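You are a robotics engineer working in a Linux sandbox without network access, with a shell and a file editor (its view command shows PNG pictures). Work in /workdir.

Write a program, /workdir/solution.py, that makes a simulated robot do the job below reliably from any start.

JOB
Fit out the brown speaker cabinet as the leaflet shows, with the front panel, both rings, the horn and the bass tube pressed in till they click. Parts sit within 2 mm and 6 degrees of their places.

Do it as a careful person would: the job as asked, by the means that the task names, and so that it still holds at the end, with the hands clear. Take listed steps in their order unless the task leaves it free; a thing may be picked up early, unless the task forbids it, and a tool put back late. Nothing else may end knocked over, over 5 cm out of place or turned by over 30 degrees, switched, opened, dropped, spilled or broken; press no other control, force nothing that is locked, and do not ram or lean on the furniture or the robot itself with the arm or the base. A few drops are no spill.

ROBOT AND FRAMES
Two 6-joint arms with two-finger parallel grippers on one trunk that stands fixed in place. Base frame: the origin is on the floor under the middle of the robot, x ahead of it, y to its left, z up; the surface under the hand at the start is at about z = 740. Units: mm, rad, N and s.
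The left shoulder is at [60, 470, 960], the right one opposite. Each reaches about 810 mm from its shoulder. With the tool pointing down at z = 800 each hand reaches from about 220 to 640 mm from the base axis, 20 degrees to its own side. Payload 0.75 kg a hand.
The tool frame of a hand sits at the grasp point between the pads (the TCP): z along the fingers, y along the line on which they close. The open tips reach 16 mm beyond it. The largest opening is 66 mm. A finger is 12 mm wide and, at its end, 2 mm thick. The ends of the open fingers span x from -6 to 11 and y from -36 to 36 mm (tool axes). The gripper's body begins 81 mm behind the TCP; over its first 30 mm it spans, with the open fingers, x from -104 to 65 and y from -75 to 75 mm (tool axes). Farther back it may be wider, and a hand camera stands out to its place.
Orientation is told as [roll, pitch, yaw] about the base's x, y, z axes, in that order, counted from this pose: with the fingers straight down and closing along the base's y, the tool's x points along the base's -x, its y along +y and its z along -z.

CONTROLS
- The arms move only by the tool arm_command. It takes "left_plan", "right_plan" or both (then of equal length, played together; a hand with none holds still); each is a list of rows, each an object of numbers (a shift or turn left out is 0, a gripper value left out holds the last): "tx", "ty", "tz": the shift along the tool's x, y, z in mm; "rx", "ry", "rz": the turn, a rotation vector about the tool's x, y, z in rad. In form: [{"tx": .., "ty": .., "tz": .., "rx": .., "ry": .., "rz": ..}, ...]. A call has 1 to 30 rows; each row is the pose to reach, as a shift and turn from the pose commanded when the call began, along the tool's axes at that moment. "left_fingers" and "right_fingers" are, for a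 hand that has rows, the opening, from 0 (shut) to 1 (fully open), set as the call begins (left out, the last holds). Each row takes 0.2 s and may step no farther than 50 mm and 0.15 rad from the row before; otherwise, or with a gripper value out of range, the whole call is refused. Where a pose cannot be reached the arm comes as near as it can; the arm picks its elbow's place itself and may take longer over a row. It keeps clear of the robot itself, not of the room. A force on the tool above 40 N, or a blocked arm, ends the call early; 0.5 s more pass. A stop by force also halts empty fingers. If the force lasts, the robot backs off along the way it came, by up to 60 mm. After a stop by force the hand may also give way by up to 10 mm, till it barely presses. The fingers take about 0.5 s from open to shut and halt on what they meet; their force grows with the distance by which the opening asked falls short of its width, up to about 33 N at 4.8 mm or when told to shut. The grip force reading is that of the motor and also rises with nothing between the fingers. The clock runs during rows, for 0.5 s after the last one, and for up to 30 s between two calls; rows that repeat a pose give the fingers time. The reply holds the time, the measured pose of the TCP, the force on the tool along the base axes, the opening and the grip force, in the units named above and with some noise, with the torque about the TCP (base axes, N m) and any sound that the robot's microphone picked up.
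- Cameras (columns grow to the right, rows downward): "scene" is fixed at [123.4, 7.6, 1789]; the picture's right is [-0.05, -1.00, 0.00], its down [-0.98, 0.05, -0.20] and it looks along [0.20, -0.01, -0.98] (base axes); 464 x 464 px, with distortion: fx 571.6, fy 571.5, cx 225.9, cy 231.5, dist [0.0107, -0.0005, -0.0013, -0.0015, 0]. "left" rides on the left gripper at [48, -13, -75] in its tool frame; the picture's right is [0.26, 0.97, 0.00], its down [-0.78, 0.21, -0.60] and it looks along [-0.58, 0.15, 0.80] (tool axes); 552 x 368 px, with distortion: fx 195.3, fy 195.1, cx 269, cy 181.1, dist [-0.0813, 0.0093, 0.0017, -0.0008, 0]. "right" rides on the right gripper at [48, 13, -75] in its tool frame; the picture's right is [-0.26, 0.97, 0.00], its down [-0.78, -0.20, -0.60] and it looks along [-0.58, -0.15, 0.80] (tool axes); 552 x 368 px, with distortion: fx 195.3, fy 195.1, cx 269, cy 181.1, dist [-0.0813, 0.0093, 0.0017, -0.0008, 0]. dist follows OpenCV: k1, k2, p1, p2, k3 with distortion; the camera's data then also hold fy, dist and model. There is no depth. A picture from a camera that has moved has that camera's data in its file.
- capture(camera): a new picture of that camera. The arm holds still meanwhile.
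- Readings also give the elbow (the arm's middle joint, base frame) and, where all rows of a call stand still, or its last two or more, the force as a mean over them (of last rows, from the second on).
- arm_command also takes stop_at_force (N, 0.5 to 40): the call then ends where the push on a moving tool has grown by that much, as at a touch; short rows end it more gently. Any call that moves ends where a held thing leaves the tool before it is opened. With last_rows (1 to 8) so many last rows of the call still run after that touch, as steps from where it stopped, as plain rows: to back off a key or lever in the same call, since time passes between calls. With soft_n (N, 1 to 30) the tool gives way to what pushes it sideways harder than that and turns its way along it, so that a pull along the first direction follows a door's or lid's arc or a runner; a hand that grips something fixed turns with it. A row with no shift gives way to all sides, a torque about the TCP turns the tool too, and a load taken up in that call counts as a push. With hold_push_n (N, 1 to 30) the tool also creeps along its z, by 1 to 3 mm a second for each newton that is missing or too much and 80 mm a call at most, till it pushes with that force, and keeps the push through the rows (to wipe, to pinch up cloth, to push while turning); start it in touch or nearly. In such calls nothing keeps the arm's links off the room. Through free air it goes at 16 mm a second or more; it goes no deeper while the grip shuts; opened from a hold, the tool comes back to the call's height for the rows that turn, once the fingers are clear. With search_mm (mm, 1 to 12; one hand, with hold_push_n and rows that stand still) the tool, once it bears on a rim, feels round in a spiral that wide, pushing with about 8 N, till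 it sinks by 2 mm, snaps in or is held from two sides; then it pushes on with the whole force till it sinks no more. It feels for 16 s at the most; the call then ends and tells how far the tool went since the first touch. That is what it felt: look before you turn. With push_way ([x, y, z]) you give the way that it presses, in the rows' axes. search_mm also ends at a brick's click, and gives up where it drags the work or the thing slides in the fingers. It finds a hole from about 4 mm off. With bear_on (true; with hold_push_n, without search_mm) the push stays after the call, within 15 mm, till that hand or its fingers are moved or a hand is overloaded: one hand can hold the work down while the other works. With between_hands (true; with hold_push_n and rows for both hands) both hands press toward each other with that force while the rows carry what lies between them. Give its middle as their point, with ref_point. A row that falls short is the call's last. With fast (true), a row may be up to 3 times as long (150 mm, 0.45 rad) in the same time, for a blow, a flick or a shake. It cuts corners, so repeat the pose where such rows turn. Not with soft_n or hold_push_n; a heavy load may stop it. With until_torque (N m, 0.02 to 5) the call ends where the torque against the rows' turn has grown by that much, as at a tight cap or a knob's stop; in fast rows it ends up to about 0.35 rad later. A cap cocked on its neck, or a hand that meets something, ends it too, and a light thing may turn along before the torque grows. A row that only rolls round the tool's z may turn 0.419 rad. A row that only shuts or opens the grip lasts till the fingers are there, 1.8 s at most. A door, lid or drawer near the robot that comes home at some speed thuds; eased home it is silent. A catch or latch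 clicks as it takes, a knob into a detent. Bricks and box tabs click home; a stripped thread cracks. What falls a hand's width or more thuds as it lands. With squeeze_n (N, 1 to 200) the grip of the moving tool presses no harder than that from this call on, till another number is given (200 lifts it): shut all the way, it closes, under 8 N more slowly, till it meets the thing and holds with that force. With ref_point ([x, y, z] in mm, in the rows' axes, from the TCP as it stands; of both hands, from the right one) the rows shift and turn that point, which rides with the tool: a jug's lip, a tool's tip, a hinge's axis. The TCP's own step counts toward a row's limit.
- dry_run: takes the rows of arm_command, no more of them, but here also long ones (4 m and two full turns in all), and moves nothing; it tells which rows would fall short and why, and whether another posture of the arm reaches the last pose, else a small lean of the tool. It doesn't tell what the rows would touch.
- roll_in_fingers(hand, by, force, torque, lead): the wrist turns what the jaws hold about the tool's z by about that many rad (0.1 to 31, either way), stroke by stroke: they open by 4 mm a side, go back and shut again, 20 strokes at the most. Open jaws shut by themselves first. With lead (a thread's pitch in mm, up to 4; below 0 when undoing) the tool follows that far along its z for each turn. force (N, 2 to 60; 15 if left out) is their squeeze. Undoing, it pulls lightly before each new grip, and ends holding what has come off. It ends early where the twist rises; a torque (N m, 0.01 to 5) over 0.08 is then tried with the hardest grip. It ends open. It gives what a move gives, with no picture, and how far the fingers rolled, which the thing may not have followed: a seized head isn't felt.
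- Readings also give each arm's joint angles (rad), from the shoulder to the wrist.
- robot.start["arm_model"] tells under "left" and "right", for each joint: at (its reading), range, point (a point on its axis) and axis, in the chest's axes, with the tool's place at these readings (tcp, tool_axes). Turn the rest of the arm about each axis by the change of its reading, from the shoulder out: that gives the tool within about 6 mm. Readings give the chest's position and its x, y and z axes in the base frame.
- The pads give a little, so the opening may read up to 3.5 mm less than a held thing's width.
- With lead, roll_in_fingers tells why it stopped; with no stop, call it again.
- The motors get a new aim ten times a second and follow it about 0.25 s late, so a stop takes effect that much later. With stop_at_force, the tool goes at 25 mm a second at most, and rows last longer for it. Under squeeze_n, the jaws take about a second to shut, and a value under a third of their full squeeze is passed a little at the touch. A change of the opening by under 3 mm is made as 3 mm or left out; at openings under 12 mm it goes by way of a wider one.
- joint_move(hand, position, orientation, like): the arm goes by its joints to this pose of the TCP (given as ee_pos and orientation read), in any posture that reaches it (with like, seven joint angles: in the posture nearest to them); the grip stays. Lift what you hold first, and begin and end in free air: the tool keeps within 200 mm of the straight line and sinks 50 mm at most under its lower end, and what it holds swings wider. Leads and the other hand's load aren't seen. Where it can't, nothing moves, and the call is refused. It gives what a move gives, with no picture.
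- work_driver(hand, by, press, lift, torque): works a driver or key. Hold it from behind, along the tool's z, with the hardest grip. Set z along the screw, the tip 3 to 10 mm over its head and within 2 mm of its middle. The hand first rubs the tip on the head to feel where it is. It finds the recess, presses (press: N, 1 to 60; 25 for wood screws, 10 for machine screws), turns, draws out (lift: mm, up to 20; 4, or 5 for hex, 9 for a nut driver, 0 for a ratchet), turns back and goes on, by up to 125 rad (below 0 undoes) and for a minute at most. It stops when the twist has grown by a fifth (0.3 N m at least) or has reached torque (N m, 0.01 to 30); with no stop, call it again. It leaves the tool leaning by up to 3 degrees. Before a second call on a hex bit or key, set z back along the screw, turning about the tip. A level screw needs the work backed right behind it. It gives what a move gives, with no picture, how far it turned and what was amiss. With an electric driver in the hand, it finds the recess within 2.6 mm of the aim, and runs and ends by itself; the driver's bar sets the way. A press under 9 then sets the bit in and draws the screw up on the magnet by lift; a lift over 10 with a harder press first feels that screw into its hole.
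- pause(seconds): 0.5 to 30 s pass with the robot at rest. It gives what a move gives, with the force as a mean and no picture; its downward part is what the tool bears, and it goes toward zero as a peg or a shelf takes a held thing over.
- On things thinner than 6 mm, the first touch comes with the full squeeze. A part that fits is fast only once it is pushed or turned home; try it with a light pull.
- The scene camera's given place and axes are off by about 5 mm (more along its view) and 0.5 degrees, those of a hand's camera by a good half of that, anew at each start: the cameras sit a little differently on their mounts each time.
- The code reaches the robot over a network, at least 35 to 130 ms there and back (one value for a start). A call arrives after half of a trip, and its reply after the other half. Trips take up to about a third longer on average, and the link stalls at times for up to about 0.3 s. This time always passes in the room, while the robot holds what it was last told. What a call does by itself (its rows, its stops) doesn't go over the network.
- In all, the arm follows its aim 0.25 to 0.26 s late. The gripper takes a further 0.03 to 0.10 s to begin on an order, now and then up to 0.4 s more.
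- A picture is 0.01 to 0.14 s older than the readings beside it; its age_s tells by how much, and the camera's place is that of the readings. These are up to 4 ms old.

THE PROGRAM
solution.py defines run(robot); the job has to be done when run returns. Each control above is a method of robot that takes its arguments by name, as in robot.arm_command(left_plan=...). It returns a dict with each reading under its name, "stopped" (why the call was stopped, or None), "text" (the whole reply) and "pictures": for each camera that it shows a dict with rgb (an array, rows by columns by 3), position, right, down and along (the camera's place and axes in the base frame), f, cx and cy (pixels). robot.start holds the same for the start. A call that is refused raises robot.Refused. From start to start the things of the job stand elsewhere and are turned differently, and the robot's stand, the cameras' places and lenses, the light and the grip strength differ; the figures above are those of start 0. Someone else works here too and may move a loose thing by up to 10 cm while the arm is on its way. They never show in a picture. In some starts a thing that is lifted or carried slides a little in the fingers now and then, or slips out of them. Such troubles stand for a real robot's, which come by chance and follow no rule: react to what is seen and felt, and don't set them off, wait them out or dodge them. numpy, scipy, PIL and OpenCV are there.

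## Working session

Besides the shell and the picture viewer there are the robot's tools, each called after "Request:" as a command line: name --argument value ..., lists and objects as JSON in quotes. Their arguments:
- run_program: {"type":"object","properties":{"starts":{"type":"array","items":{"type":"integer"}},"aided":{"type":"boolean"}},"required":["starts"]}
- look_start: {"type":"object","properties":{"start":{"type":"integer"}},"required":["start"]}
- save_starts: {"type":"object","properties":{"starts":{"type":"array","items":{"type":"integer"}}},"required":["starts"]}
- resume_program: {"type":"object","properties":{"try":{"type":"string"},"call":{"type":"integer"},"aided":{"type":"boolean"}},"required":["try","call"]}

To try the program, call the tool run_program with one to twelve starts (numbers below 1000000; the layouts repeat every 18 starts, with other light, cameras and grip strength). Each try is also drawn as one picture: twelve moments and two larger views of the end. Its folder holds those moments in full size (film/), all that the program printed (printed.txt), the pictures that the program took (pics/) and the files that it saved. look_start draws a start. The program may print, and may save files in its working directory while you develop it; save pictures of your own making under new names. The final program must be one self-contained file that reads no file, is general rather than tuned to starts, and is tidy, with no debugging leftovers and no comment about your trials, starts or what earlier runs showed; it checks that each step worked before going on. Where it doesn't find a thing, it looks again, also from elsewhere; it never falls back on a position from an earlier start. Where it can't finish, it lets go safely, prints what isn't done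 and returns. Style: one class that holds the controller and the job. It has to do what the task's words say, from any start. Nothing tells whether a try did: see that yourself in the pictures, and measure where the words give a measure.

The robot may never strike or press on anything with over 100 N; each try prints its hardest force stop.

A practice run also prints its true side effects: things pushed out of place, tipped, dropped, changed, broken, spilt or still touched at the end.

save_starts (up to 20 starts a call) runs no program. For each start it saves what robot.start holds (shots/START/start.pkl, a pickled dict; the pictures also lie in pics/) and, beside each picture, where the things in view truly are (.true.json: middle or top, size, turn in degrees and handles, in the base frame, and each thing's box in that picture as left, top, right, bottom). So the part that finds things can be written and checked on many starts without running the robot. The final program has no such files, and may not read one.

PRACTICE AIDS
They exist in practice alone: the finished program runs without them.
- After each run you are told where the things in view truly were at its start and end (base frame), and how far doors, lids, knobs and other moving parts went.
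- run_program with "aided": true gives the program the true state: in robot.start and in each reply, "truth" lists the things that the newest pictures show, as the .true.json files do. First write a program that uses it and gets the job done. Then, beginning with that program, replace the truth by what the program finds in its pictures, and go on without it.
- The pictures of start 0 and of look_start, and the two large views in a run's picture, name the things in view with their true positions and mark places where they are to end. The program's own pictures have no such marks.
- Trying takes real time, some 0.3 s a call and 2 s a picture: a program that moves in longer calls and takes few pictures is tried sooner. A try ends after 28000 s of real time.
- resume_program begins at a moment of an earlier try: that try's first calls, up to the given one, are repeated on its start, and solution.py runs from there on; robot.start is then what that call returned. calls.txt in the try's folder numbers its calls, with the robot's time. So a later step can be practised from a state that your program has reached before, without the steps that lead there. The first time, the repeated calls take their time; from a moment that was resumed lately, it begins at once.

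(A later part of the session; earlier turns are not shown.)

```bash
cd /workdir; cat src/10* src/15* src/20* src/25*
```

```text
"""Fit out the slim speaker cabinet as its leaflet shows.

Every thing is known by its shape.  The cameras find it by laying that shape's
edges and colours over the picture, and the cabinet and the fingertips serve as
the marks against which the arms are calibrated.  A part goes to its place in
one carry where an arm can do that, else by way of a free spot on the table.
Lengths are in mm and angles in rad; a pose is a 4 x 4 matrix.
"""
import re
from functools import cache
from itertools import product
from types import SimpleNamespace as Record

import cv2
import numpy as np
from numpy.linalg import inv, norm
from scipy.optimize import least_squares
from scipy.spatial import ConvexHull, KDTree
from scipy.spatial.transform import Rotation

# ---------------------------------------------------------------- poses

X, Y, Z = np.eye(3)
DEGREE = np.pi / 180
TABLE = 740.0
CLUTTER = 40.0
AMPLE = 25.0
WORKPLACE = (220, 720), (-540, 420)


def unit(vector):
    return vector / norm(vector, axis=-1, keepdims=True)


def turn(vector):
    return Rotation.from_rotvec(vector).as_matrix()


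def turn_vector(axes):
    return Rotation.from_matrix(axes).as_rotvec()


def turn_y(angle):
    cos, sin = np.cos(angle), np.sin(angle)
    return np.array([[cos, 0, sin], [0, 1, 0], [-sin, 0, cos]])


def turn_z(angle):
    cos, sin = np.cos(angle), np.sin(angle)
    return np.array([[cos, -sin, 0], [sin, cos, 0], [0, 0, 1]])


def frame(place=(0, 0, 0), axes=np.eye(3)):
    pose = np.eye(4)
    pose[:3, :3], pose[:3, 3] = axes, place
    return pose


def carry(pose, points):
    return points @ pose[:3, :3].T + pose[:3, 3]


def shifted(pose, shift):
    return frame(pose[:3, 3] + shift, pose[:3, :3])


def nudged(pose, step):
    """The pose after a step: a shift, and a turn about its own origin."""
    return frame(pose[:3, 3] + step[:3], turn(step[3:]) @ pose[:3, :3])


def step_between(first, second):
    return np.r_[second[:3, 3] - first[:3, 3], turn_vector(second[:3, :3] @ first[:3, :3].T)]


def heading(pose):
    return np.arctan2(pose[1, 0], pose[0, 0])


def levelled(pose, rest=np.eye(4)):
    """The nearest pose in which a thing that rests so is on the table."""
    base = pose @ inv(rest)
    return frame([*base[:2, 3], TABLE], turn_z(heading(base))) @ rest


def around(pose, reach):
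    return [(middle - reach, middle + reach) for middle in pose[:2, 3]]


def spread(shifts, degrees, axes=np.eye(3)):
    """How far a pose may be off: six steps of one standard deviation, as columns."""
    return np.kron(np.eye(2), axes) * np.r_[shifts, np.multiply(degrees, DEGREE)]


# ---------------------------------------------------------------- the arms

LINK, ELBOW_OFFSET, WRIST_TO_TCP, WRIST_REACH = 300.0, 59.55, 199.75, 596.0
JOINT_LOW = np.array([-2.9, -1.7, 0.52, -2.6, 0.19, -2.98])
JOINT_HIGH = np.array([2.9, 1.238, 2.9, 2.6, 2.15, 2.98])
JOINT_PLAY = np.array([5, 12, 8, 2.5, 3, 4.5]) * 1e-3
JOINT_SAG = np.array([0.3, 12, 12, 2.5, 4, 1.5]) * 1e-3
JOINT_SCATTER = np.array([0.4, 1.5, 1.6, 0.6, 1.2, 0.8]) * 1e-3
REVERSAL_ERROR = np.array([0.2, 2, 1, 0.4, 0.6, 0.3])
JOINT_STIFFNESS = np.array([280, 275, 250, 80, 90, 50]) * 1e3
STRAIGHT_DOWN = np.diag([-1.0, 1, -1])
FULL_OPENING = 66.0
STAND_CORNER = np.array([165, 0, 950])

# What calibration finds, and how large it may be: the offsets of all joints but the first, the camera's seat,
# the shoulder's height, and the place and heading of the cabinet that serves as the mark.
RIG_ERRORS = np.r_[np.multiply([0.5, 0.5, 2.2, 2.2, 2.2], DEGREE), 4, 4, 4, [0.3 * DEGREE] * 3, 1.5, 20, 20, 4 * DEGREE]


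def make_rig(hand, errors=0 * RIG_ERRORS):
    """An arm's geometry, with its errors given as shares of their usual sizes."""
    side, errors = 1 if hand == "right" else -1, errors * RIG_ERRORS
    axes = [[-0.256 * side, -0.776, -0.577], [0.967, -0.205 * side, -0.153 * side], [0, -0.597, 0.802]]
    mount = frame([48, 13 * side, -75], Rotation.from_matrix(axes).as_matrix())
    return Record(mirror=np.array([side, 1, 1, side, 1, side]), offsets=np.r_[0, errors[:5]],
                  mount=nudged(mount, errors[5:11]), shoulder=np.array([60, -470 * side, 960 + errors[11]]))


def chain(rig, joints):
    """The tool's pose at these joint readings, with a point and the axis of each joint."""
    swing, lift, bend, roll, pitch, spin = (joints + rig.offsets) * rig.mirror
    swung = turn_z(swing)
    elbow = rig.shoulder + swung @ turn_y(lift) @ [ELBOW_OFFSET, 0, LINK]
    forearm = swung @ turn_y(lift + bend)
    wrist = elbow + LINK * forearm[:, 2]
    rolled = forearm @ turn_z(roll)
    tool = rolled @ turn_y(pitch) @ turn_z(spin)
    points = np.array([rig.shoulder, rig.shoulder, elbow, wrist, wrist, wrist])
    axes = np.array([Z, swung[:, 1], swung[:, 1], forearm[:, 2], rolled[:, 1], tool[:, 2]])
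    return frame(wrist + WRIST_TO_TCP * tool[:, 2], tool), points, axes * rig.mirror[:, None]


def forward(rig, joints):
    return chain(rig, joints)[0]


def jacobian(rig, joints, point=(0, 0, 0)):
    """How a point that rides with the tool shifts and turns with each joint."""
    tool, points, axes = chain(rig, joints)
    return np.r_[np.cross(axes, carry(tool, np.array(point)) - points).T, axes.T]


def inverse(rig, tool):
    """The joint readings, elbow up, that bring the tool to a pose."""
    wrist = tool[:3, 3] - WRIST_TO_TCP * tool[:3, 2] - rig.shoulder
    upper, crook = np.hypot(LINK, ELBOW_OFFSET), np.arctan2(ELBOW_OFFSET, LINK)
    bend = np.arccos(np.clip((wrist @ wrist - upper**2 - LINK**2) / (2 * upper * LINK), -1, 1))
    swing = np.arctan2(wrist[1], wrist[0])
    lift = np.arctan2(norm(wrist[:2]), wrist[2])
    lift -= np.arctan2(LINK * np.sin(bend), upper + LINK * np.cos(bend))
    rest = (turn_z(swing) @ turn_y(lift + bend)).T @ tool[:3, :3]
    roll, spin = np.arctan2(rest[1, 2], rest[0, 2]), np.arctan2(rest[2, 1], -rest[2, 0])
    pitch = np.arccos(np.clip(rest[2, 2], -1, 1))
    return np.array([swing, lift - crook, bend + crook, roll, pitch, spin]) * rig.mirror - rig.offsets


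def joint_margin(rig, joints):
    """How far the joints stay from the ends of their travel."""
    return np.minimum(joints * rig.mirror - JOINT_LOW, JOINT_HIGH - joints * rig.mirror).min()


def drawn_in(rig, tool, by):
    """The pose moved toward the shoulder by so much, and farther if it is out of reach."""
    wrist = tool[:3, 3] - WRIST_TO_TCP * tool[:3, 2] - rig.shoulder
    out = norm(wrist[:2])
    by = max(min(by, out - 250), out - np.sqrt(max(WRIST_REACH**2 - wrist[2] ** 2, 1)), 0)
    return shifted(tool, -by * unit(wrist * [1, 1, 0]))


def eased(step, pace):
    """Shares of a step, one for each row, that start and stop softly."""
    count = int(1.5 * max(norm(step[:3]) / pace, norm(step[3:]) / 0.12) + 1.9)
    share = np.arange(1, count + 1) / count
    return share**2 * (3 - 2 * share)


def straight_path(rig, start, goal, pace=30):
    step = step_between(start, goal)
    return [inverse(rig, nudged(start, share * step)) for share in eased(step, pace)]


def joint_path(rig, start, goal, pace=38):
    first, last = inverse(rig, start), inverse(rig, goal)
    step = np.r_[goal[:3, 3] - start[:3, 3], np.abs(last - first).max(), 0, 0]
    return [first + share * (last - first) for share in eased(step, pace)]


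# ---------------------------------------------------------------- shapes


def block(x, y, z):
    return np.array(list(product(x, y, z)), float)


def round_points(radius, z, middle=(0, 0), count=24):
    angles = np.arange(count) * 2 * np.pi / count
    return np.c_[radius * np.cos(angles), radius * np.sin(angles), np.full(count, z)] + [*middle, 0]


def drum(radius, z, middle=(0, 0)):
    return np.vstack([round_points(radius, height, middle) for height in z])


def cone(radii, z):
    return np.vstack([round_points(radius, height) for radius, height in zip(radii, z)])


def revolved(section):
    """A hollow round body with this cross-section of radii and heights, as a list of convex pieces."""
    rims = [round_points(radius, z, count=16) for radius, z in section]
    return [np.vstack([rim[[k - 1, k]] for rim in rims]) for k in range(16)]


def collar(inner, outer, z):
    return revolved(product((inner * 1.02, outer), z))


def line(start, end, pitch=2.0):
    """An edge: rows of a point and the edge's direction there."""
    start, end = np.array(start, float), np.array(end, float)
    count = int(np.clip(norm(end - start) / pitch, 3, 50))
    points = start + (np.arange(count)[:, None] + 1) / (count + 1) * (end - start)
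    return np.c_[points, np.tile(unit(end - start), (count, 1))]


def rectangle(x, y, z):
    return [line((x[0], v, z), (x[1], v, z)) for v in y] + [line((u, y[0], z), (u, y[1], z)) for u in x]


def uprights(x, y, z):
    return [line((u, v, z[0]), (u, v, z[1])) for u, v in product(x, y)]


def box_edges(x, y, z):
    return rectangle(x, y, z[1]) + rectangle(x, y, z[0]) + uprights(x, y, z)


def carry_edge(pose, edge):
    return np.c_[carry(pose, edge[:, :3]), edge[:, 3:] @ pose[:3, :3].T]


def spots(x, y, z, count):
    return block(np.linspace(*x, count[0]), np.linspace(*y, count[1]), [z])


def bands(*rims, count=10):
    return np.vstack([round_points(radius, z, count=count) for radius, z in rims])


def circle(radius, z, middle=(0, 0)):
    points = round_points(radius, z, middle, int(np.clip(3 * radius, 24, 64)))
    return np.c_[points, unit(np.cross(Z, points - [*middle, 0]))]


def rod(radius, z, middle=(0, 0)):
    """A round wall, whose outline depends on where it is seen from."""
    return block([middle[0]], [middle[1]], z), radius


def shape(solids, edges=(), rods=(), paint=None, turns=1):
    """A thing's convex pieces, the edges that show on it, and spots of known colour.

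    It looks the same at so many turns about its z axis; 0 stands for a round thing.
    """
    faces = [np.unique(ConvexHull(solid).equations.round(4), axis=0) for solid in solids]
    corners = np.vstack(solids)
    return Record(planes=np.vstack(faces), starts=np.cumsum([0] + [len(f) for f in faces[:-1]]),
                  corners=corners[ConvexHull(corners).vertices], edges=list(edges), rods=rods,
                  low=corners.min(0), high=corners.max(0), radius=norm(corners[:, :2], axis=1).max(),
                  size=norm(corners, axis=1).max(), paint=paint or {}, turns=turns, solids=solids)


def merged(*members):
    """One shape made of several, each given with its pose."""
    solids, edges, rods, paint = [], [], [], {}
    for form, pose in members:
        solids += [carry(pose, solid) for solid in form.solids]
        edges += [carry_edge(pose, edge) for edge in form.edges]
        rods += [(carry(pose, ends), radius) for ends, radius in form.rods]
        for colour, points in form.paint.items():
            paint[colour] = np.vstack([*paint.get(colour, []), carry(pose, points)])
    return shape(solids, edges, rods, paint, members[0][0].turns)


def squashed(form, way, share):
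    return merged((form, frame(axes=np.eye(3) - (1 - share) * np.outer(way, way))))


def on_table(form, axes):
    """The pose in which a shape with these axes stands on the origin."""
    corners = form.corners @ axes.T
    return frame(-np.r_[(corners.min(0) + corners.max(0))[:2] / 2, corners[:, 2].min()], axes)


def footprint(form, pose):
    return cv2.convexHull(carry(pose, form.corners)[:, :2].astype(np.float32))[:, 0]


def distance(form, points):
    """How far each point lies outside a shape, at the least."""
    heights = points @ form.planes[:, :3].T + form.planes[:, 3]
    return np.maximum.reduceat(heights, form.starts, axis=1).min(1)


def gap(form, pose, points):
    """The least distance from points to a shape, as far as it is less than ample."""
    local = carry(inv(pose), points)
    near = local[((local > form.low - AMPLE) & (local < form.high + AMPLE)).all(1)]
    return distance(form, near).min(initial=AMPLE) if len(near) else AMPLE


def hidden(form, eye, points, margin):
    """Which points have the shape, grown by the margin, between them and the eye."""
    slope = (points - eye) @ form.planes[:, :3].T + 1e-9
    crossing = (margin - form.planes[:, :3] @ eye - form.planes[:, 3]) / slope
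    enter = np.maximum.reduceat(np.where(slope < 0, np.maximum(crossing, 0), 0), form.starts, axis=1)
    leave = np.minimum.reduceat(np.where(slope > 0, np.minimum(crossing, 1), 1), form.starts, axis=1)
    return (enter < leave).any(1)


def outline(form, eye):
    """The shape's edge points for this eye, and the number of the edge that each is on."""
    edges = list(form.edges)
    for (start, end), radius in form.rods:
        across = np.cross(unit(end - start), eye - start)
        cos = min(radius / (norm(across) + 1e-9), 1)
        across = unit(across + 1e-9)
        for sin in (np.sqrt(1 - cos**2), -np.sqrt(1 - cos**2)):
            offset = radius * (cos * np.cross(across, unit(end - start)) + sin * across)
            edges.append(line(start + offset, end + offset, 1.2))
    return np.vstack(edges), np.repeat(np.arange(len(edges)), [len(edge) for edge in edges])


# ---------------------------------------------------------------- the hand

HAND_BODY = (((-35, 30), (-80, 80), (-81, -130)), ((30, 66), (-30, 30), (-74, -115)),
             ((-110, -35), (-30, 30), (-92, -150)), ((-42, 42), (-42, 42), (-130, -240)))
HAND_ROOM = 60.0


@cache
def finger_shape(opening, hand):
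    """Both fingers in the tool frame, with the edges that stand out in the hand's own camera."""
    sections = ((16, -2, 8.3, 0, 1.2), (-18, -14, 17.9, 3.7, 10.3), (-57, -28, 19.8, 8, 35))
    rims = [block((far, near), (inner, outer), [z]) for z, far, near, inner, outer in sections]
    pieces = np.vstack(rims[:2]), np.vstack(rims[1:]), block((-20, 25.8), (9.1, 26.2), (-46.6, -72))
    solids, edges = [], []
    for side in (1, -1):
        marks = [line((-2.06, 0.05, 16), (-24.03, 6.12, -45)), line((-1.6, 0.05, 16.15), (7.9, 0.05, 16.15), 1.2)]
        if (side > 0) == (hand == "right"):
            marks.append(line((8.22, 1.15, 16), (14.48, 17.13, -18), 1.5))
        else:
            marks.append(line((8.34, 0.05, 16), (18.12, 3.43, -18), 1.5))
        solids += [(piece + Y * opening / 2) * [1, side, 1] for piece in pieces]
        edges += [(mark + np.r_[Y * opening / 2, 0, 0, 0]) * np.tile([1, side, 1], 2) for mark in marks]
    return shape(solids, edges)


@cache
def hand_shape(opening):
    return shape(finger_shape(opening, "right").solids + [block(*part) for part in HAND_BODY])


@cache
def hand_points(opening):
    """Points all over the fingers, and points all over the gripper's body."""
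    finger = []
    for z in (*np.arange(16, -20, -2.5), *np.arange(-22, -75, -6)):
        far, near, outer = (np.interp(-z, (-16, 18, 45, 54, 72), sizes) for sizes in
                            ((-3.5, -15, -24, -25, -26), (9, 19, 27, 37, 37), (2.5, 17, 27, 28, 28)))
        finger.append(block(np.linspace(far, near, 5), (opening / 2, opening / 2 + outer), [z]))
    body = [block(*(np.linspace(*span, int(np.ptp(span) / 14) + 2) for span in part)) for part in HAND_BODY]
    body = [points[((points == points.min(0)) | (points == points.max(0))).any(1)] for points in body]
    return np.vstack(finger + [points * [1, -1, 1] for points in finger]), np.vstack(body)


# ---------------------------------------------------------------- the things

# Brightness, redness and blueness against the table, and how much each varies.
COLOURS = {
    "table": ((0, 0, 0), (0.2, 0.05, 0.07)),
    "brown": ((-0.45, 0.27, -0.14), (0.35, 0.1, 0.08)),
    "wood": ((-0.3, 0.18, -0.25), (0.5, 0.06, 0.08)),
    "black": ((-1.0, 0.01, -0.01), (0.36, 0.07, 0.09)),
    "grey": ((-0.53, 0, 0.05), (0.2, 0.05, 0.06)),
    "yellow": ((-0.03, 0.2, -0.8), (0.4, 0.08, 0.25)),
    "green": ((-0.35, -0.42, -0.3), (0.3, 0.16, 0.15)),
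    "cream": ((0.27, 0.06, -0.23), (0.22, 0.05, 0.07)),
    "red": ((-0.7, 0.75, -0.02), (0.3, 0.22, 0.1)),
    "silver": ((0.15, 0.01, 0.02), (0.4, 0.05, 0.06)),
    "gold": ((0.1, 0.05, -0.12), (0.3, 0.06, 0.08)),
    "paper": ((0.23, 0.035, -0.01), (0.25, 0.05, 0.06)),
}

# The cabinet's x axis points to the end marked FOAM; a part's axes are the cabinet's when it is in its place.
RIM, LEDGE, PANEL_TOP = 62.0, 56.0, 71.8
SLOTS = (-66.0, 35.0)
HOLES = ((-86.0, 12.2), (-37.0, 22.4), (14.0, 13.4), (65.0, 22.4))
LEAFLET_LEAN, LEAFLET_WIDTH, LEAFLET_DEPTH = 16 * DEGREE, 420.0, 120.0


def cabinet_shape():
    solids = [block((-116, 116), (-38, 38), (0, 8.1)), block((-42, 11.6), (-21.9, 21.9), (0, 18))]
    edges = box_edges((-116, 116), (-38, 38), (0.6, RIM)) + rectangle((-110, 110), (-32, 32), RIM)
    edges += rectangle((-108, 108), (-30, 30), RIM - 2) + rectangle((64.7, 78.9), (-20, 20), 8.35)
    edges += rectangle((-103, 103), (-30, 30), 8.1) + rectangle((-42, 11.6), (-21.9, 21.9), 18)
    wall = ((6, 0), (6, RIM), (0, RIM), (-2, RIM - 2), (-2, 0))
    for side in (1, -1):
        solids.append(np.array([(u, side * (32 + out), z) for u in (-116, 116) for out, z in wall]))
        solids.append(np.array([(side * (110 + out), v, z) for v in (-38, 38) for out, z in wall]))
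        solids.append(block((103 * side, 116 * side), (-31, 31), (0, LEDGE)))
        edges.append(line((103 * side, -30, 55.5), (103 * side, 30, 55.5)))
        for slot, end in product(SLOTS, (1, -1)):
            rib = (slot + 3.4 * end, slot + 7.5 * end)
            solids.append(block(rib, (23.9 * side, 31 * side), (0, 52)))
            edges += [line((u, 23.9 * side, 10), (u, 23.9 * side, 48), 4) for u in rib]
    paint = {"brown": spots((-110, 110), (-35, 35), RIM, (11, 2)), "wood": spots((-95, 55), (-14, 14), 18, (6, 3))}
    return shape(solids, edges, paint=paint)


def leaflet_shape():
    sheet = frame(axes=turn_y(LEAFLET_LEAN) @ [[0, 0, -1], [0, 1, 0], [1, 0, 0]])
    edges = rectangle((5, 306), (-210, 210), 0) + rectangle((30.4, 70.2), (-194.8, -73.6), 0)
    dark = np.array([(36, -90), (64, -90), (37, -142), (63, -142), (36, 30), (48, 0), (60, -35), (225, 125)])
    paint = {"yellow": block((44, 56), (-115, -168), [0]), "black": np.c_[dark, 0 * dark[:, 0]],
             "paper": block((22, 110, 195), (190, 60, -60, -190), [0])}
    return shape([carry(sheet, block((0, 306), (-210, 210), (-3, 0)))], [carry_edge(sheet, edge) for edge in edges],
                 paint={colour: carry(sheet, points) for colour, points in paint.items()})


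def stand_shape():
    walls = [block((24 * side + 3.6 * end, 24 * side + 5.4 * end), (-24, 24), (0, 15.6))
             for side, end in product((1, -1), (1, -1))]
    edges = rectangle((-38, 38), (-24, 24), 4.5) + [line((x, -24, 15.5), (x, 24, 15.5)) for x in (-28, -20, 20, 28)]
    return shape([block((-38, 38), (-24, 24), (0, 4.5)), *walls], edges + rectangle((-38, 38), (-24, 24), 0.6),
                 paint={"black": spots((-14, 14), (-18, 18), 4.5, (3, 4))}, turns=2)


def brace_shape():
    faces, ends = (-2.9, 2.9), (-29, 29)
    solids = [block(faces, (10 * side, 29 * side), (0, 46.5)) for side in (1, -1)]
    solids += [block(faces, ends, z) for z in ((0, 13.4), (33.4, 46.5))]
    holes = [carry_edge(frame((x, 0, 23.4), turn_y(np.pi / 2)), circle(11.2, 0)) for x in faces]
    paint = np.vstack([spots((0, 0), (-25, 25), 46.5, (1, 7)), block(faces, (-20, 20), (20, 40))])
    return shape(solids, box_edges(faces, ends, (0.7, 46.4)) + holes, paint={"wood": paint}, turns=2)


def foam_shape():
    size = (-18.5, 18.5), (-23.55, 23.55), (1.2, 34.7)
    paint = [spots((-14, 14), (-19, 19), z, (3, 4)) for z in size[2]]
    paint += [block(size[0], (-12, 12), (12, 24)), block((-9, 9), size[1], (12, 24))]
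    return shape([block(*size)], box_edges(*size), paint={"cream": np.vstack(paint)}, turns=2)


def board_shape():
    capacitor, coil = frame((-14, 0, 7.25), turn(X * np.pi / 2)), (8, 0)
    solids = [block((-23.2, 23.2), (-18.2, 18.2), (0, 1)), drum(10.8, (0, 22), coil), drum(11.9, (20.5, 22), coil),
              carry(capacitor, drum(5.05, (-12.9, 12.9)))]
    edges = rectangle((-23.2, 23.2), (-18.25, 18.25), 0.8) + [circle(11.86, 21.9, coil), circle(11.86, 2.3, coil)]
    edges += [carry_edge(capacitor, circle(5.05, end)) for end in (-12.9, 12.9)]
    rods = [rod(10.8, (4, 19), coil), (carry(capacitor, block([0], [0], (-12.9, 12.9))), 5.05)]
    paint = {"green": block((-20, -5, 8, 20), (-15.5, 15.5), (0, 1)), "yellow": spots((-14, -14), (-9, 9), 12.3, (1, 4)),
             "black": round_points(6, 22, coil, 4)}
    return shape(solids, edges, rods, paint)


def panel_shape():
    size = (-107.45, 107.45), (-29.55, 29.55), (0, 15.65)
    edges = box_edges(*size) + [circle(radius, 15.65, (u, 0)) for u, radius in HOLES]
    return shape([block(*size)], edges, paint={"grey": block((-100, -68, -8, 14, 36, 92), (-23, 23), [15.65])})


def woofer_shape():
    solids = [drum(25.85, (23.4, 24.1)), *collar(21, 25.7, (23.4, 29)), drum(16.1, (0, 11.5)),
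              cone((12, 21.5), (11.5, 23.4))]
    edges = [circle(18.55, 28.6), circle(25.9, 29.3), circle(25.85, 23.4), circle(6.75, 24.2), circle(16.15, 0.6)]
    paint = {"yellow": round_points(13, 26.5, count=10), "black": bands((23, 29.3), (16.2, 6), (23.5, 23.4))}
    return shape(solids, edges, [rod(16.15, (0.6, 11.5))], paint, turns=0)


def tweeter_shape():
    solids = [drum(15.8, (11.75, 17.5)), drum(12.6, (0, 11.75)), cone((7.7, 7.7, 6, 3), (17.5, 19, 21.6, 23))]
    edges = [circle(15.9, 17.5), circle(15.65, 11.3), circle(7.8, 18.7), circle(12.6, 1.4)]
    paint = {"black": bands((12, 17.5), (15.8, 14.6), (14.4, 11.75)), "gold": round_points(2.5, 23.1, count=3),
             "silver": bands((8, 0))}
    return shape(solids, edges, [rod(12.6, (1.4, 11.3))], paint, turns=0)


def ring_shape():
    edges = [circle(29.25, 10), circle(23.4, 10), circle(29.5, 0.6), circle(23.4, 6.8)]
    return shape(collar(23.4, 29.3, (6.8, 10)) + collar(26.5, 29.3, (0, 6.8)), edges,
                 paint={"silver": bands((26.3, 10), (29.3, 5), (28, 0))}, turns=0)


def horn_shape():
    edges = [circle(19.33, 14), circle(19.33, 0.6), circle(9.3, 8.45), circle(14.95, 14)]
    return shape(collar(15, 19.3, (0, 14)) + collar(9.3, 15, (8, 8.4)), edges, [rod(19.33, (0.6, 14))],
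                 {"red": bands((16.5, 14), (19.3, 7), (17.5, 0))}, turns=0)


def tube_shape():
    solids = revolved(((9.4, 0), (9.9, 0), (11.55, 2.9), (11.55, 36.3), (9.4, 36.3)))
    solids += revolved(((9.4, 36.3), (15.85, 36.3), (15.85, 44), (13.3, 44), (9.4, 40)))
    rims = ((15.85, 44), (15.85, 36.3), (9.2, 40.1), (13.1, 44), (9.4, 0), (11.55, 2.9))
    paint = bands((11.6, 8), (11.6, 19), (11.6, 30), (12, 43), count=7)
    return shape(solids, [circle(*rim) for rim in rims], [rod(11.55, (2.9, 36.3)), rod(15.85, (36.3, 44))],
                 {"black": paint}, turns=0)


FORMS = {"cabinet": cabinet_shape(), "leaflet": leaflet_shape(), "stand": stand_shape(), "brace": brace_shape(),
         "foam": foam_shape(), "board": board_shape(), "panel": panel_shape(), "woofer": woofer_shape(),
         "tweeter": tweeter_shape(), "ring": ring_shape(), "horn": horn_shape(), "tube": tube_shape()}


IN_STAND = [frame((x, 0, 5)) for x in (-24, 24)]
FORMS["rack"] = merged(*((FORMS["brace"], pose) for pose in IN_STAND), (FORMS["stand"], frame()))


def tipped(name, way, *angles):
    """Poses in which a part lies on the table, turned about a level axis by so many degrees."""
    return [on_table(FORMS[name], turn(way * angle * DEGREE)) for angle in angles]


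# How a thing may rest, where that is not just upright on the table, and how else it may lie after a fall.
RESTS = {"tube": [shifted(*tipped("tube", Y, 84), -0.7 * Z), frame()], "brace": [frame(5 * Z), frame()]}
TUMBLES = {"brace": tipped("brace", Y, 90), "foam": tipped("foam", X, 90) + tipped("foam", Y, 90),
           "board": tipped("board", X, 107, -107) + tipped("board", Y, 98, -121, 180),
           "panel": tipped("panel", X, 90, -90), "woofer": tipped("woofer", Y, 67.4, 180),
           "tweeter": [*tipped("tweeter", Y, 73.5), shifted(*tipped("tweeter", Y, 180), -4 * Z)],
           "ring": tipped("ring", Y, 90, 180),
           "horn": tipped("horn", Y, 90, 180), "tube": tipped("tube", Y, 180)}

# The leaflet's steps: which part goes where in the cabinet.
STEPS = (("brace", SLOTS[0], 8.1), ("brace", SLOTS[1], 8.1), ("foam", 71.6, 8.1), ("board", -15.3, 18),
         ("panel", 0, LEDGE), ("tweeter", 14, 60), ("woofer", -37, 48.5), ("woofer", 65, 48.5),
         ("horn", 14, PANEL_TOP), ("ring", -37, PANEL_TOP), ("ring", 65, PANEL_TOP), ("tube", -86, 35.5))
CLICKING = "panel", "horn", "ring", "tube"


def thing(name, pose=None):
    rests = RESTS.get(name, [frame()])
    return Record(name=name, form=FORMS[name], pose=pose, rests=rests, rest=rests[0], falls=[], lost=False, tries=0)


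# ---------------------------------------------------------------- grasps

FINGERTIP = np.array([3.0, 0, 16])
TILTS = [0] + [sign * tilt for tilt in (6, 12, 18, 24, 29, 34, 38, 42, 45, 48, 52) for sign in (1, -1)]
DETOUR = 7.0


def grasps(points, beyond, width, spins, tilts=TILTS, spare=(9, 7), squeeze=200, give=5, cost=0):
    """Ways to take a part, as poses of the tool in the part's frame.

    The pads meet it at a point, with the tips so far beyond that.  The tool is spun about the part's upright
    and tilted about the line on which the fingers close.  They open wider by the spares to take it and to let go.
    """
    taking, leaving = (min(width + extra, FULL_OPENING) for extra in spare)
    return [Record(tool=frame(point, turn_z(spin * DEGREE) @ turn_y(tilt * DEGREE) @ STRAIGHT_DOWN)
                   @ frame(beyond * Z - FINGERTIP), width=width, taking=taking, leaving=leaving, squeeze=squeeze,
                   give=give, cost=cost + 0.04 * norm(np.subtract(point, points[0])))
            for point, spin, tilt in product(points, spins, tilts)]


SOFTLY = {"spare": (10, 2), "squeeze": 6, "give": 14}
GRASPS = {
    "brace": grasps([(0, 0, 41), (0, 10, 41), (0, -10, 41)], 6, 6, [90], spare=(12, 9))
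    + grasps([(0, 0, 43)], 7, 58.4, [0], cost=2),
    "foam": grasps([(0, 0, 31), (0, 10, 31), (0, -10, 31)], 6, 38, [90], **SOFTLY)
    + grasps([(0, 0, 31)], 6, 48, [0], **SOFTLY),
    "board": grasps([(8, 0, 19)], 7, 23, range(0, 360, 30)),
    "panel": grasps([(0, 0, 12)], 8, 59, [0, 180], range(-24, 25, 6))
    + grasps([(-7, 0, 12)], 8, 18, [90, -90], range(-18, 19, 6), cost=3),
    "tweeter": grasps([(0, 0, 15)], 8.5, 31.6, [0]) + grasps([(0, 0, 15)], 4, 31.6, [0], cost=3),
    "woofer": grasps([(0, 0, 26.5)], 9, 51.7, [0]) + grasps([(0, 0, 26.5)], 4, 51.7, [0], cost=3),
    "horn": grasps([(0, 0, 9)], 6, 38.6, [0]) + grasps([(0, 0, 10)], 5, 38.6, [0], cost=1)
    + grasps([(0, 0, 10)], 2, 38.6, [0], TILTS[11:], cost=4),
    "ring": grasps([(0, 0, 6)], 4, 58.6, [0]) + grasps([(0, 0, 7)], 4, 58.6, [0], cost=0.5),
    "tube": grasps([(0, 0, 40)], 8.5, 31.7, [0], [-84, -66, -58, -50, -42, -34, 0, 34, 42, 50, 58, 66, 84]),
}


def rescues(name, waist):
    """Ways to take a part that has tumbled: from above and across its waist, along one of its own axes."""
    form, found = FORMS[name], []
    for rest, spin, beyond in product(TUMBLES[name], range(0, 360, 90), (4, 2, 0.5, -1)):
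        across = turn_z(spin * DEGREE)[:, 1] @ rest[:3, :3]
        width = np.ptp(form.corners @ across) if name != "tube" else 23.1
        if np.abs(across).max() > 0.99 and width < 60 and (form.turns or spin % 180 == 0):
            for grasp in grasps([carry(rest, np.array(waist))], beyond, width, [spin], TILTS[:1] + TILTS[3:16:4]
                                + TILTS[4:17:4], cost=4 - beyond, **(SOFTLY if name == "foam" else {})):
                grasp.tool = inv(rest) @ grasp.tool
                found.append(grasp)
    return found


RESCUES = {name: rescues(name, (u, 0, z)) for name, u, z in (
    ("brace", 0, 23.25), ("foam", 0, 18), ("board", 0, 0.5), ("panel", -7, 8), ("tweeter", 0, 14.6),
    ("woofer", 0, 26.2), ("horn", 0, 7), ("ring", 0, 5), ("tube", 0, 10))}

# Where the fingertips push a part that is in its place but not home.
PUSHES = {name: grasps([(u, 0, FORMS[name].high[2])], 0, opening, spins, spare=(0, 0)) for name, u, opening, spins in (
    ("brace", 0, 30, [0]), ("foam", 0, 18, range(0, 180, 15)), ("board", 8, 8, range(0, 180, 30)),
    ("panel", -7, 38, [0]), ("tweeter", 0, 23, [0]), ("woofer", 0, 43, [0]), ("horn", 0, 31, [0]),
    ("ring", 0, 50, [0]), ("tube", 0, 24, [0]))}

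# How far above its place a part may be let go, and from how far above it it slides home if it catches.
DROPS = {"brace": (0, 16, 18, 21), "foam": (0, 2, 4, 7, 11, 15, 18), "panel": (3, 4), "tweeter": (2, 5, 7),
         "woofer": (2, 5, 8), "tube": (5, 7, 9)}
GUIDED = {"brace": 30, "tube": 22}

# How far above its place a part is clear of everything, and how far above it the fit gets tight.
HEIGHTS = {"brace": (54, 54), "foam": (54, 0), "board": (44, 5.5), "panel": (6, 6), "tweeter": (12, 12),
           "woofer": (24, 8), "horn": (12, 6), "ring": (6, 6), "tube": (37, 37)}


def alike(form, pose):
    """All the poses in which a shape looks as it does in this one."""
    count = form.turns or 48
    return [pose @ frame(axes=turn_z(2 * np.pi * k / count)) for k in range(count)]


def strain(rig, tool, rise):
    """How awkward it is for an arm to be at a pose and so far above it."""
    joints = inverse(rig, tool)
    margin = joint_margin(rig, joints)
    if margin > 0.02:
        margin = min(margin, joint_margin(rig, inverse(rig, shifted(tool, rise * Z))))
    return 4 * np.arccos(-tool[2, 2].clip(-1, 1)) ** 2 + 0.1 / margin + 0.05 * joints[5] ** 2 if margin > 0.02 else np.inf
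```

```bash
cd /workdir; cat src/30* src/35*
```

```text
# ---------------------------------------------------------------- seeing

WAYS = 8


def make_view(picture, camera, error=0.3):
    """A picture with its edges sorted by direction, from a camera whose pose is off by some degrees of error."""
    image = cv2.GaussianBlur(picture["rgb"].astype(np.float32), (0, 0), 0.6)
    pale = image[(np.ptp(image, axis=2) < 0.25 * image.max(2)) & (image.min(2) > 70)]
    white = np.median(pale, axis=0) if len(pale) > 500 else np.full(3, 150.0)
    image = (image * (150 / white)).astype(np.float32)
    slopes = np.stack([cv2.Sobel(np.sqrt(image + 10), cv2.CV_32F, 1 - k, k) for k in (0, 1)])
    strongest = (slopes**2).sum(0).argmax(2)[None, :, :, None]
    across, down = np.take_along_axis(slopes, strongest, axis=3)[..., 0] * 100
    edges = cv2.Canny(across.astype(np.int16), down.astype(np.int16), 110, 190, L2gradient=True) > 0
    ways = np.arctan2(down, across) % np.pi * WAYS / np.pi
    near = [edges & (np.abs((ways - k + WAYS / 2) % WAYS - WAYS / 2) < 0.9) for k in range(WAYS)]
    gaps = np.stack([cv2.distanceTransform((~mask).astype(np.uint8), cv2.DIST_L2, 3) for mask in near])
    red, green, blue = np.moveaxis(np.log((image + 12) / 162), 2, 0)
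    tones = np.dstack([np.maximum(green, -1.3), red - green, blue - green])
    return Record(image=image, gaps=np.minimum(4 * gaps + 0.5, 255).astype(np.uint8), tones=tones.astype(np.float16),
                  lens=[picture[key] for key in ("f", "fy", "cx", "cy")], distortion=picture["dist"],
                  camera=camera, error=error, blockers=[])


def shaded(view):
    """The view with its colours made up for the shade that the hand casts on its load."""
    return Record(**{**vars(view), "tones": view.tones + np.float16([0.3, 0, 0])})


def project(view, points):
    """Where points fall in the picture, and which of them are inside it."""
    local = (points - view.camera[:3, 3]) @ view.camera[:3, :3]
    depth = np.maximum(local[..., 2], 1)
    x, y = local[..., 0] / depth, local[..., 1] / depth
    k1, k2, p1, p2, k3 = view.distortion
    fx, fy, cx, cy = view.lens
    square = np.minimum(x * x + y * y, 6)
    radial = 1 + square * (k1 + square * (k2 + square * k3))
    column = fx * (x * radial + 2 * p1 * x * y + p2 * (square + 2 * x * x)) + cx
    row = fy * (y * radial + 2 * p2 * x * y + p1 * (square + 2 * y * y)) + cy
    height, width = view.image.shape[:2]
    inside = (depth > 15) & (column > 3) & (column < width - 4) & (row > 3) & (row < height - 4)
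    return np.stack([column, row], -1), inside


def project_edges(view, points, directions):
    """As project, and with each edge's unit normal in the picture."""
    pixels, inside = project(view, points)
    along = project(view, points + 0.2 * directions)[0] - pixels
    return pixels, inside, unit(along[..., ::-1] * [-1, 1] + 1e-9)


def unhidden(view, points, others):
    """Which points the camera sees, past the fingers and past other things."""
    seen, eye = project(view, points)[1], view.camera[:3, 3]
    rays = unit(points - eye)
    for form, pose in [*view.blockers, *others]:
        close = seen & (norm(np.cross(rays, pose[:3, 3] - eye), axis=1) < form.size + 2)
        if close.any():
            into = inv(pose)
            seen[close] = ~hidden(form, carry(into, eye), carry(into, points[close]), 1.2)
    return seen


def in_sight(view, form, pose, points, others):
    """Which of a shape's points the camera sees, past the shape itself too."""
    seen = unhidden(view, carry(pose, points), others)
    seen[seen] = ~hidden(form, carry(inv(pose), view.camera[:3, 3]), points[seen], -0.35)
    return seen


def features(view, form, pose, others):
    """The edge points and the coloured spots of a shape that are in sight and tell something."""
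    edges, numbers = outline(form, carry(inv(pose), view.camera[:3, 3]))
    seen = in_sight(view, form, pose, edges[:, :3], others)
    edges, numbers = edges[seen], numbers[seen]
    pixels, _, normals = project_edges(view, carry(pose, edges[:, :3]), edges[:, 3:] @ pose[:3, :3].T)
    apart = pixels[:, None] - pixels
    crowded = (norm(apart, axis=2) < 5) & (np.abs((apart * normals).sum(2)) < 1.8)
    crowded &= (numbers[:, None] > numbers) & (np.abs(normals @ normals.T) > 0.8)
    paint = {colour: spots[in_sight(view, form, pose, spots, others)] for colour, spots in form.paint.items()}
    return edges[~crowded.any(1)], {colour: spots for colour, spots in paint.items() if len(spots)}


def likeness(tones, colour):
    middle, width = COLOURS[colour]
    return 1 / (1 + (((tones - middle) / width) ** 2).sum(-1) ** 2 / 25)


def lookup(pixels, inside):
    return tuple(np.where(inside, pixels[..., k] + 0.5, 0).astype(int) for k in (1, 0))


def colour_match(view, paint, axes, places):
    """For each of many poses, how well the picture has the paint's colours: 0 to 1."""
    shares, weights = [np.ones(len(places))], [1e-6]
    for colour, spots in paint.items():
        pixels, inside = project(view, spots @ axes.transpose(0, 2, 1) + places[:, None])
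        shares.append((likeness(view.tones[lookup(pixels, inside)], colour) * inside).mean(1))
        weights.append(np.sqrt(len(spots)))
    return np.average(shares, axis=0, weights=weights)


def edge_match(view, edges, axes, places, slack):
    """For each of many poses, the share of the edges that the picture has within the slack."""
    axes = axes.transpose(0, 2, 1)
    pixels, inside, normals = project_edges(view, edges[:, :3] @ axes + places[:, None], edges[:, 3:] @ axes)
    ways = np.round(np.arctan2(normals[..., 1], normals[..., 0]) * WAYS / np.pi).astype(int) % WAYS
    return (inside / (1 + (view.gaps[(ways, *lookup(pixels, inside))] / (4 * slack)) ** 2)).mean(1)


def edge_offsets(view, pixels, normals, reach):
    """How far along each normal the picture's edge lies, and whether there is one."""
    offsets = np.arange(-reach - 1, reach + 1.01, 0.5)
    profile = 0
    for aside in (-1, 0, 1):
        where = pixels + aside * normals[:, ::-1] * [-1, 1]
        where = (where[:, None] + offsets[:, None] * normals[:, None]).astype(np.float32)
        profile += cv2.remap(view.image, where, None, cv2.INTER_CUBIC, borderMode=cv2.BORDER_REPLICATE) / 3
    slope = norm(profile[:, 2:] - profile[:, :-2], axis=2)
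    before, here, after, offsets = slope[:, :-2], slope[:, 1:-1], slope[:, 2:], offsets[2:-2]
    peaks = np.where((here >= before) & (here > after), here, 0)
    best = np.arange(len(pixels)), (np.sqrt(peaks) * np.exp(-0.5 * (offsets / reach) ** 2)).argmax(1)
    bulge = np.minimum((before - 2 * here + after)[best], -1e-6)
    return offsets[best[1]] + np.clip(0.25 * (before - after)[best] / bulge, -0.5, 0.5), peaks[best] > 5


def fit(view, form, guess, doubt, others=(), start=None):
    """Pull a shape's edges onto the picture's.  Gives None where too little of it is in sight."""
    free = np.zeros(doubt.shape[1]) if start is None else start
    pose = nudged(guess, doubt @ free)
    edges, paint = features(view, form, pose, others)
    if len(edges) < 12:
        return None
    for reach in (2.5, 2, 1.5, 1.5):
        points = carry(pose, edges[:, :3])
        pixels, _, normals = project_edges(view, points, edges[:, 3:] @ pose[:3, :3].T)
        offsets, found = edge_offsets(view, pixels, normals, reach)
        pull = np.stack([((project(view, points + 0.05 * axis)[0] - pixels) * normals).sum(1) / 0.05
                         for axis in (X, Y, Z)], 1)
        slopes = np.c_[pull, np.cross(points - pose[:3, 3], pull)] @ doubt
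        change = np.zeros(len(free))
        for _ in range(5):
            misses = offsets - slopes @ change
            weighted = slopes.T * (found / (1 + (misses / (0.4 * reach)) ** 2) ** 2 / 0.6**2)
            certainty = weighted @ slopes + np.eye(len(free))
            change = np.linalg.solve(certainty, weighted @ offsets - free)
        free = free + change
        pose = nudged(guess, doubt @ free)
    on_edge = np.mean(found / (1 + (misses / 0.7) ** 4))
    colour = colour_match(view, paint, pose[None, :3, :3], pose[None, :3, 3])[0]
    return Record(pose=pose, quality=on_edge * (0.3 + 0.7 * colour), count=len(edges), surprise=norm(free),
                  covariance=doubt @ inv(certainty) @ doubt.T, on_edge=on_edge, colour=colour)


def thinned(rows, count):
    return rows[:: -(-len(rows) // count)]


def find(view, form, guess, doubt, others=()):
    """Search around a guess for a shape, coarse to fine, and fit the best few candidates."""
    edges, paint = features(view, form, guess, others)
    if len(edges) < 12:
        return None
    edges, paint = thinned(edges, 120), {colour: thinned(spots, 16) for colour, spots in paint.items()}
    pixels = project(view, carry(guess, edges[:, :3]))[0]
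    moved = [project(view, carry(nudged(guess, step), edges[:, :3]))[0] - pixels for step in doubt.T]
    size = np.sqrt((np.array(moved) ** 2).sum((0, 2)).mean())
    chance = np.random.default_rng(0)
    best = np.zeros((1, doubt.shape[1]))
    for scale, count in ((1.3, 2000), (0.3, 900), (0.1, 600)):
        if size * scale < 0.7:
            break
        tried = np.vstack([best, best[np.arange(count) % len(best)] + scale * chance.normal(size=(count, len(best.T)))])
        steps = tried @ doubt.T
        axes, places = turn(steps[:, 3:]) @ guess[:3, :3], guess[:3, 3] + steps[:, :3]
        score = edge_match(view, edges, axes, places, 0.8 + 0.15 * size * scale)
        score *= (0.3 + 0.7 * colour_match(view, paint, axes, places)) / (1 + 0.004 * (tried**2).sum(1))
        best = tried[np.argsort(-score)[:30]]
    starts = []
    for start in [*best, 0 * best[0]]:
        if all(norm(np.tensordot(start - other, moved, 1), axis=1).mean() > 1.5 for other in starts):
            starts.append(start)
    fits = [fit(view, form, guess, doubt, others, start) for start in starts[:4] + starts[4:][-1:]]
    return max(filter(None, fits), key=lambda found: found.quality - 0.003 * found.surprise**2, default=None)


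def likely_places(view, form, rest, area, headings):
    """Scatter a resting shape over the places that have its first colour, and breed the poses that match."""
    above = carry(inv(rest), 1000 * Z - 300 * X)
    edges = outline(form, above)[0]
    edges = thinned(edges[~hidden(form, above, edges[:, :3], -0.35)], 70)
    paint = {colour: spots[~hidden(form, above, spots, -0.35)] for colour, spots in form.paint.items()}
    paint = {colour: thinned(spots, 12) for colour, spots in paint.items() if len(spots)}
    colour, spots = next(iter(paint.items()))
    spots = carry(rest, spots)
    cells = np.meshgrid(*(np.arange(*span, 2.0) for span in area), TABLE + spots[:, 2].mean())
    cells = np.stack(cells, -1).reshape(-1, 3)
    pixels, inside = project(view, cells)
    odds = inside * likeness(view.tones[lookup(pixels, inside)], colour) ** 2
    if odds.sum() < 1:
        return []
    chance = np.random.default_rng(0)
    angles = chance.uniform(-headings, headings, 12000)
    places = cells[chance.choice(len(cells), len(angles), p=odds / odds.sum())]
    places -= (turn(angles[:, None] * Z) @ spots[chance.choice(len(spots), len(angles)), :, None])[..., 0]
    places[:, 2] = TABLE
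    for blur in (4, 2.5, 1.5):
        axes = turn(angles[:, None] * Z)
        poses = axes @ rest[:3, :3], places + axes @ rest[:3, 3]
        slack = 0.6 + blur * view.lens[0] / norm(places - view.camera[:3, 3], axis=1)[:, None]
        scores = [edge_match(view, edges, *batch) * (0.15 + colour_match(view, paint, *batch[:2]))
                  for batch in zip(*(np.array_split(values, 12) for values in (*poses, slack)))]
        order = np.argsort(-np.concatenate(scores))
        kinds = np.c_[places[order, :2] / 25, angles[order]] // 1
        best = order[np.sort(np.unique(kinds, axis=0, return_index=True)[1])[:60]]
        jitter = chance.normal(size=(60, len(best), 3)) * blur * (np.arange(60) > 0)[:, None, None]
        places = (places[best] + jitter * [1, 1, 0]).reshape(-1, 3)
        angles = (angles[best] + 1.5 * jitter[..., 2] / form.radius).ravel()
    return [frame(place, turn_z(angle)) for place, angle in zip(places[:len(best)], angles)]


def search(view, form, rest, area, others=(), count=3, headings=np.pi):
    """Search an area of the table for a shape that rests so.  Gives the likely places, fitted, the best first."""
    turns = form.turns if abs(rest[2, 2]) > 0.9 else 1
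    guesses, fits = [], []
    for guess in likely_places(view, form, rest, area, headings * (turns > 0)):
        if len(guesses) < count and all(norm(guess[:3, 3] - other[:3, 3]) > 15 for other in guesses):
            guesses.append(guess)
    for guess, half in product(guesses, (0, np.pi)[:1 + (turns == 1 and headings > 2)]):
        ray = guess[:3, 3] - view.camera[:3, 3]
        doubt = spread([2.5, 2.5, 1], [view.error, view.error, min(120 / form.radius, 8) * (turns > 0)])
        doubt = np.c_[doubt, np.r_[ray * view.error * DEGREE / unit(ray)[2], 0, 0, 0]]
        fits.append(find(view, form, guess @ frame(axes=turn_z(half)) @ rest, doubt, others))
    return sorted(filter(None, fits), key=lambda found: -found.quality)


def spin_free(doubt, form, pose):
    """The doubt without the turn of a round thing about its own axis, which doesn't show."""
    axis = np.r_[0, 0, 0, pose[:3, 2]] * (not form.turns)
    return doubt - np.outer(axis, axis @ doubt)


def resting_doubt(item, slack):
    """How far a thing at rest may be off, if its place is known within the slack."""
    if item.rest is None:
        return spin_free(spread([slack / 2] * 3, [slack] * 3), item.form, item.pose)
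    round_about_upright = not item.form.turns and abs(item.rest[2, 2]) > 0.9
    return spread([slack, slack, 1.5], [0.4, 0.4, 0 if round_about_upright else 40 * slack / item.form.radius + 0.5])


def find_simplest(view, form, cases, others, margin=0.05, least=0.42):
    """Try guesses with their doubts in turn: a later one counts only if it leaves clearly less unexplained.

    Gives the shape's pose, or None, and the number of the case.
    """
    best, number = Record(quality=least - margin, pose=None), 0
    for k, (guess, doubt) in enumerate(cases):
        needed = best.quality + margin if k < 2 else max(0.45 + 0.55 * best.quality, best.quality + margin)
        if needed < (0.97 if k < 2 else 0.82):
            found = find(view, form, guess, spin_free(doubt, form, guess), others)
            if found and found.quality > needed:
                best, number = found, k
    return best.pose, number


def find_in_all(views, form, guess, doubt, others=()):
    """Find a shape in every view that shows it.  Gives the mean pose, and the mean quality of the fits."""
    fits = list(filter(None, (find(view, form, guess, doubt, others) for view in views)))
    good = [found for found in fits if found.quality > 0.5]
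    if not good:
        return Record(pose=guess, quality=0)
    weights = [inv(found.covariance + spread([0.5] * 3, [0.2] * 3) ** 2) for found in good]
    pulls = [weight @ step_between(guess, found.pose) for weight, found in zip(weights, good)]
    quality = np.average([found.quality for found in fits], weights=[found.count for found in fits])
    return Record(pose=nudged(guess, np.linalg.solve(sum(weights), sum(pulls))), quality=quality)


def table_edge(views, nearest):
    """The x of the table's front edge between the arms, given that of the nearest thing on it."""
    xs, angles = block(np.arange(nearest - 150, nearest), np.arange(-4, 4.1, 0.5) * DEGREE, [0]).T[:2]
    lines = turn(angles[:, None] * Z), np.outer(xs, X) + TABLE * Z
    support = sum(edge_match(view, line((0, -250, 0), (0, 250, 0), 10), *lines, 1.2) for view in views)
    return xs[support > 0.8 * support.max()].max() if support.max() > 1.2 else nearest - 25


# ---------------------------------------------------------------- calibration


def corrected(cabinet, errors):
    x, y, angle = (errors * RIG_ERRORS)[-3:]
    return nudged(cabinet, np.array([x, y, 0, 0, 0, angle]))


def expected(hand, errors, joints, cabinet):
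    """The cabinet's pose in the camera's frame at these joint readings; with none, that of the fingers."""
    rig = make_rig(hand, errors)
    return inv(rig.mount) if joints is None else inv(forward(rig, joints) @ rig.mount) @ corrected(cabinet, errors)


def sensitivity(hand, errors, joints, cabinet):
    pose = expected(hand, errors, joints, cabinet)
    return np.array([step_between(pose, expected(hand, errors + step, joints, cabinet))
                     for step in np.eye(len(errors)) * 0.01]).T / 0.01


def root(covariance):
    sizes, ways = np.linalg.eigh(covariance)
    return ways * np.sqrt(np.maximum(sizes, 0))


def most_telling(hand, poses, cabinet, count):
    """Of many viewpoints, the few that tell most about an arm's errors."""
    rig, gains = make_rig(hand), []
    for pose in poses:
        away = norm(pose[:3, 3] - cabinet[:3, 3]) / 100 + 0.7
        slopes = sensitivity(hand, 0 * RIG_ERRORS, inverse(rig, pose), cabinet)
        slopes /= np.repeat([0.3 * away, 0.1 * DEGREE * away], 3)[:, None]
        gains.append(slopes.T @ slopes)
    certainty, chosen = np.eye(len(RIG_ERRORS)), []
    for _ in range(min(count, len(poses))):
        best = max(set(range(len(poses))) - set(chosen), key=lambda k: np.linalg.slogdet(certainty + gains[k])[1])
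        chosen.append(best)
        certainty = certainty + gains[best]
    return sorted((poses[k] for k in chosen), key=lambda pose: inverse(rig, pose)[5])


def label_end(views):
    """+1 if the pale label lies where the cabinet's shape has it, -1 if at the other end.

    The views come with the cabinet's pose in each.
    """
    ends = [], []
    for (view, pose), k in product(views, (0, 1)):
        points = spots((66, 77), (-19, 19), 8.4, (4, 12)) * [1 - 2 * k, 1, 1]
        points = points[in_sight(view, FORMS["cabinet"], pose, points, ())]
        ends[k].extend(view.tones[lookup(*project(view, carry(pose, points)))] @ [0, -1, 1])
    return -1 if all(ends) and np.mean(ends[1]) > np.mean(ends[0]) else 1


def solve_calibration(hand, shots, opening, cabinet):
    """Find fingers and cabinet in each shot and fit the arm's errors to that, with ever narrower searches.

    Gives the arm's geometry, the cabinet's pose and the number of views of it that agree with them.
    """
    errors, fingers = 0 * RIG_ERRORS, finger_shape(opening, hand)
    unknown, unsteady = np.eye(len(errors)), spread([0.4] * 3, [0.15] * 3) ** 2

    def misses(errors):
        return np.array([weight @ step_between(expected(hand, errors, joints, cabinet), pose)
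                         for joints, pose, weight in sightings]).reshape(-1, 6)

    for used, caution, width in ((shots[:1], 1, 0.1), (shots, 4, 0.15), (shots, 4, 0.03), (shots, 4, 0)):
        sightings = []
        for shot, form in product(used, (fingers, FORMS["cabinet"])):
            joints = None if form is fingers else shot.joints
            slopes = sensitivity(hand, errors, joints, cabinet)
            doubt = root(slopes @ unknown @ slopes.T + 9 * unsteady)
            found = find(shot.view, form, expected(hand, errors, joints, cabinet), doubt)
            if found and form is fingers:
                shot.view.blockers = [(fingers, found.pose)]
            if found and found.quality > 0.4:
                sightings.append((joints, found.pose, inv(root(found.covariance + unsteady))))
        for scale in (20, 6, 3):
            trust = 1 / np.hypot(1, norm(misses(errors), axis=1, keepdims=True) / scale)
            solution = least_squares(lambda errors: np.r_[(trust * misses(errors)).ravel(), errors], errors, max_nfev=4)
            errors = solution.x
        unknown = caution * inv(solution.jac.T @ solution.jac) + width**2 * np.eye(len(errors))
        way = label_end([(shot.view, expected(hand, errors, shot.joints, cabinet)) for shot in used])
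        cabinet = cabinet * [way, way, 1, 1]
    agreeing = [norm(miss) < 3.5 for miss, sighting in zip(misses(errors), sightings) if sighting[0] is not None]
    return make_rig(hand, errors), corrected(cabinet, errors), sum(agreeing)
```

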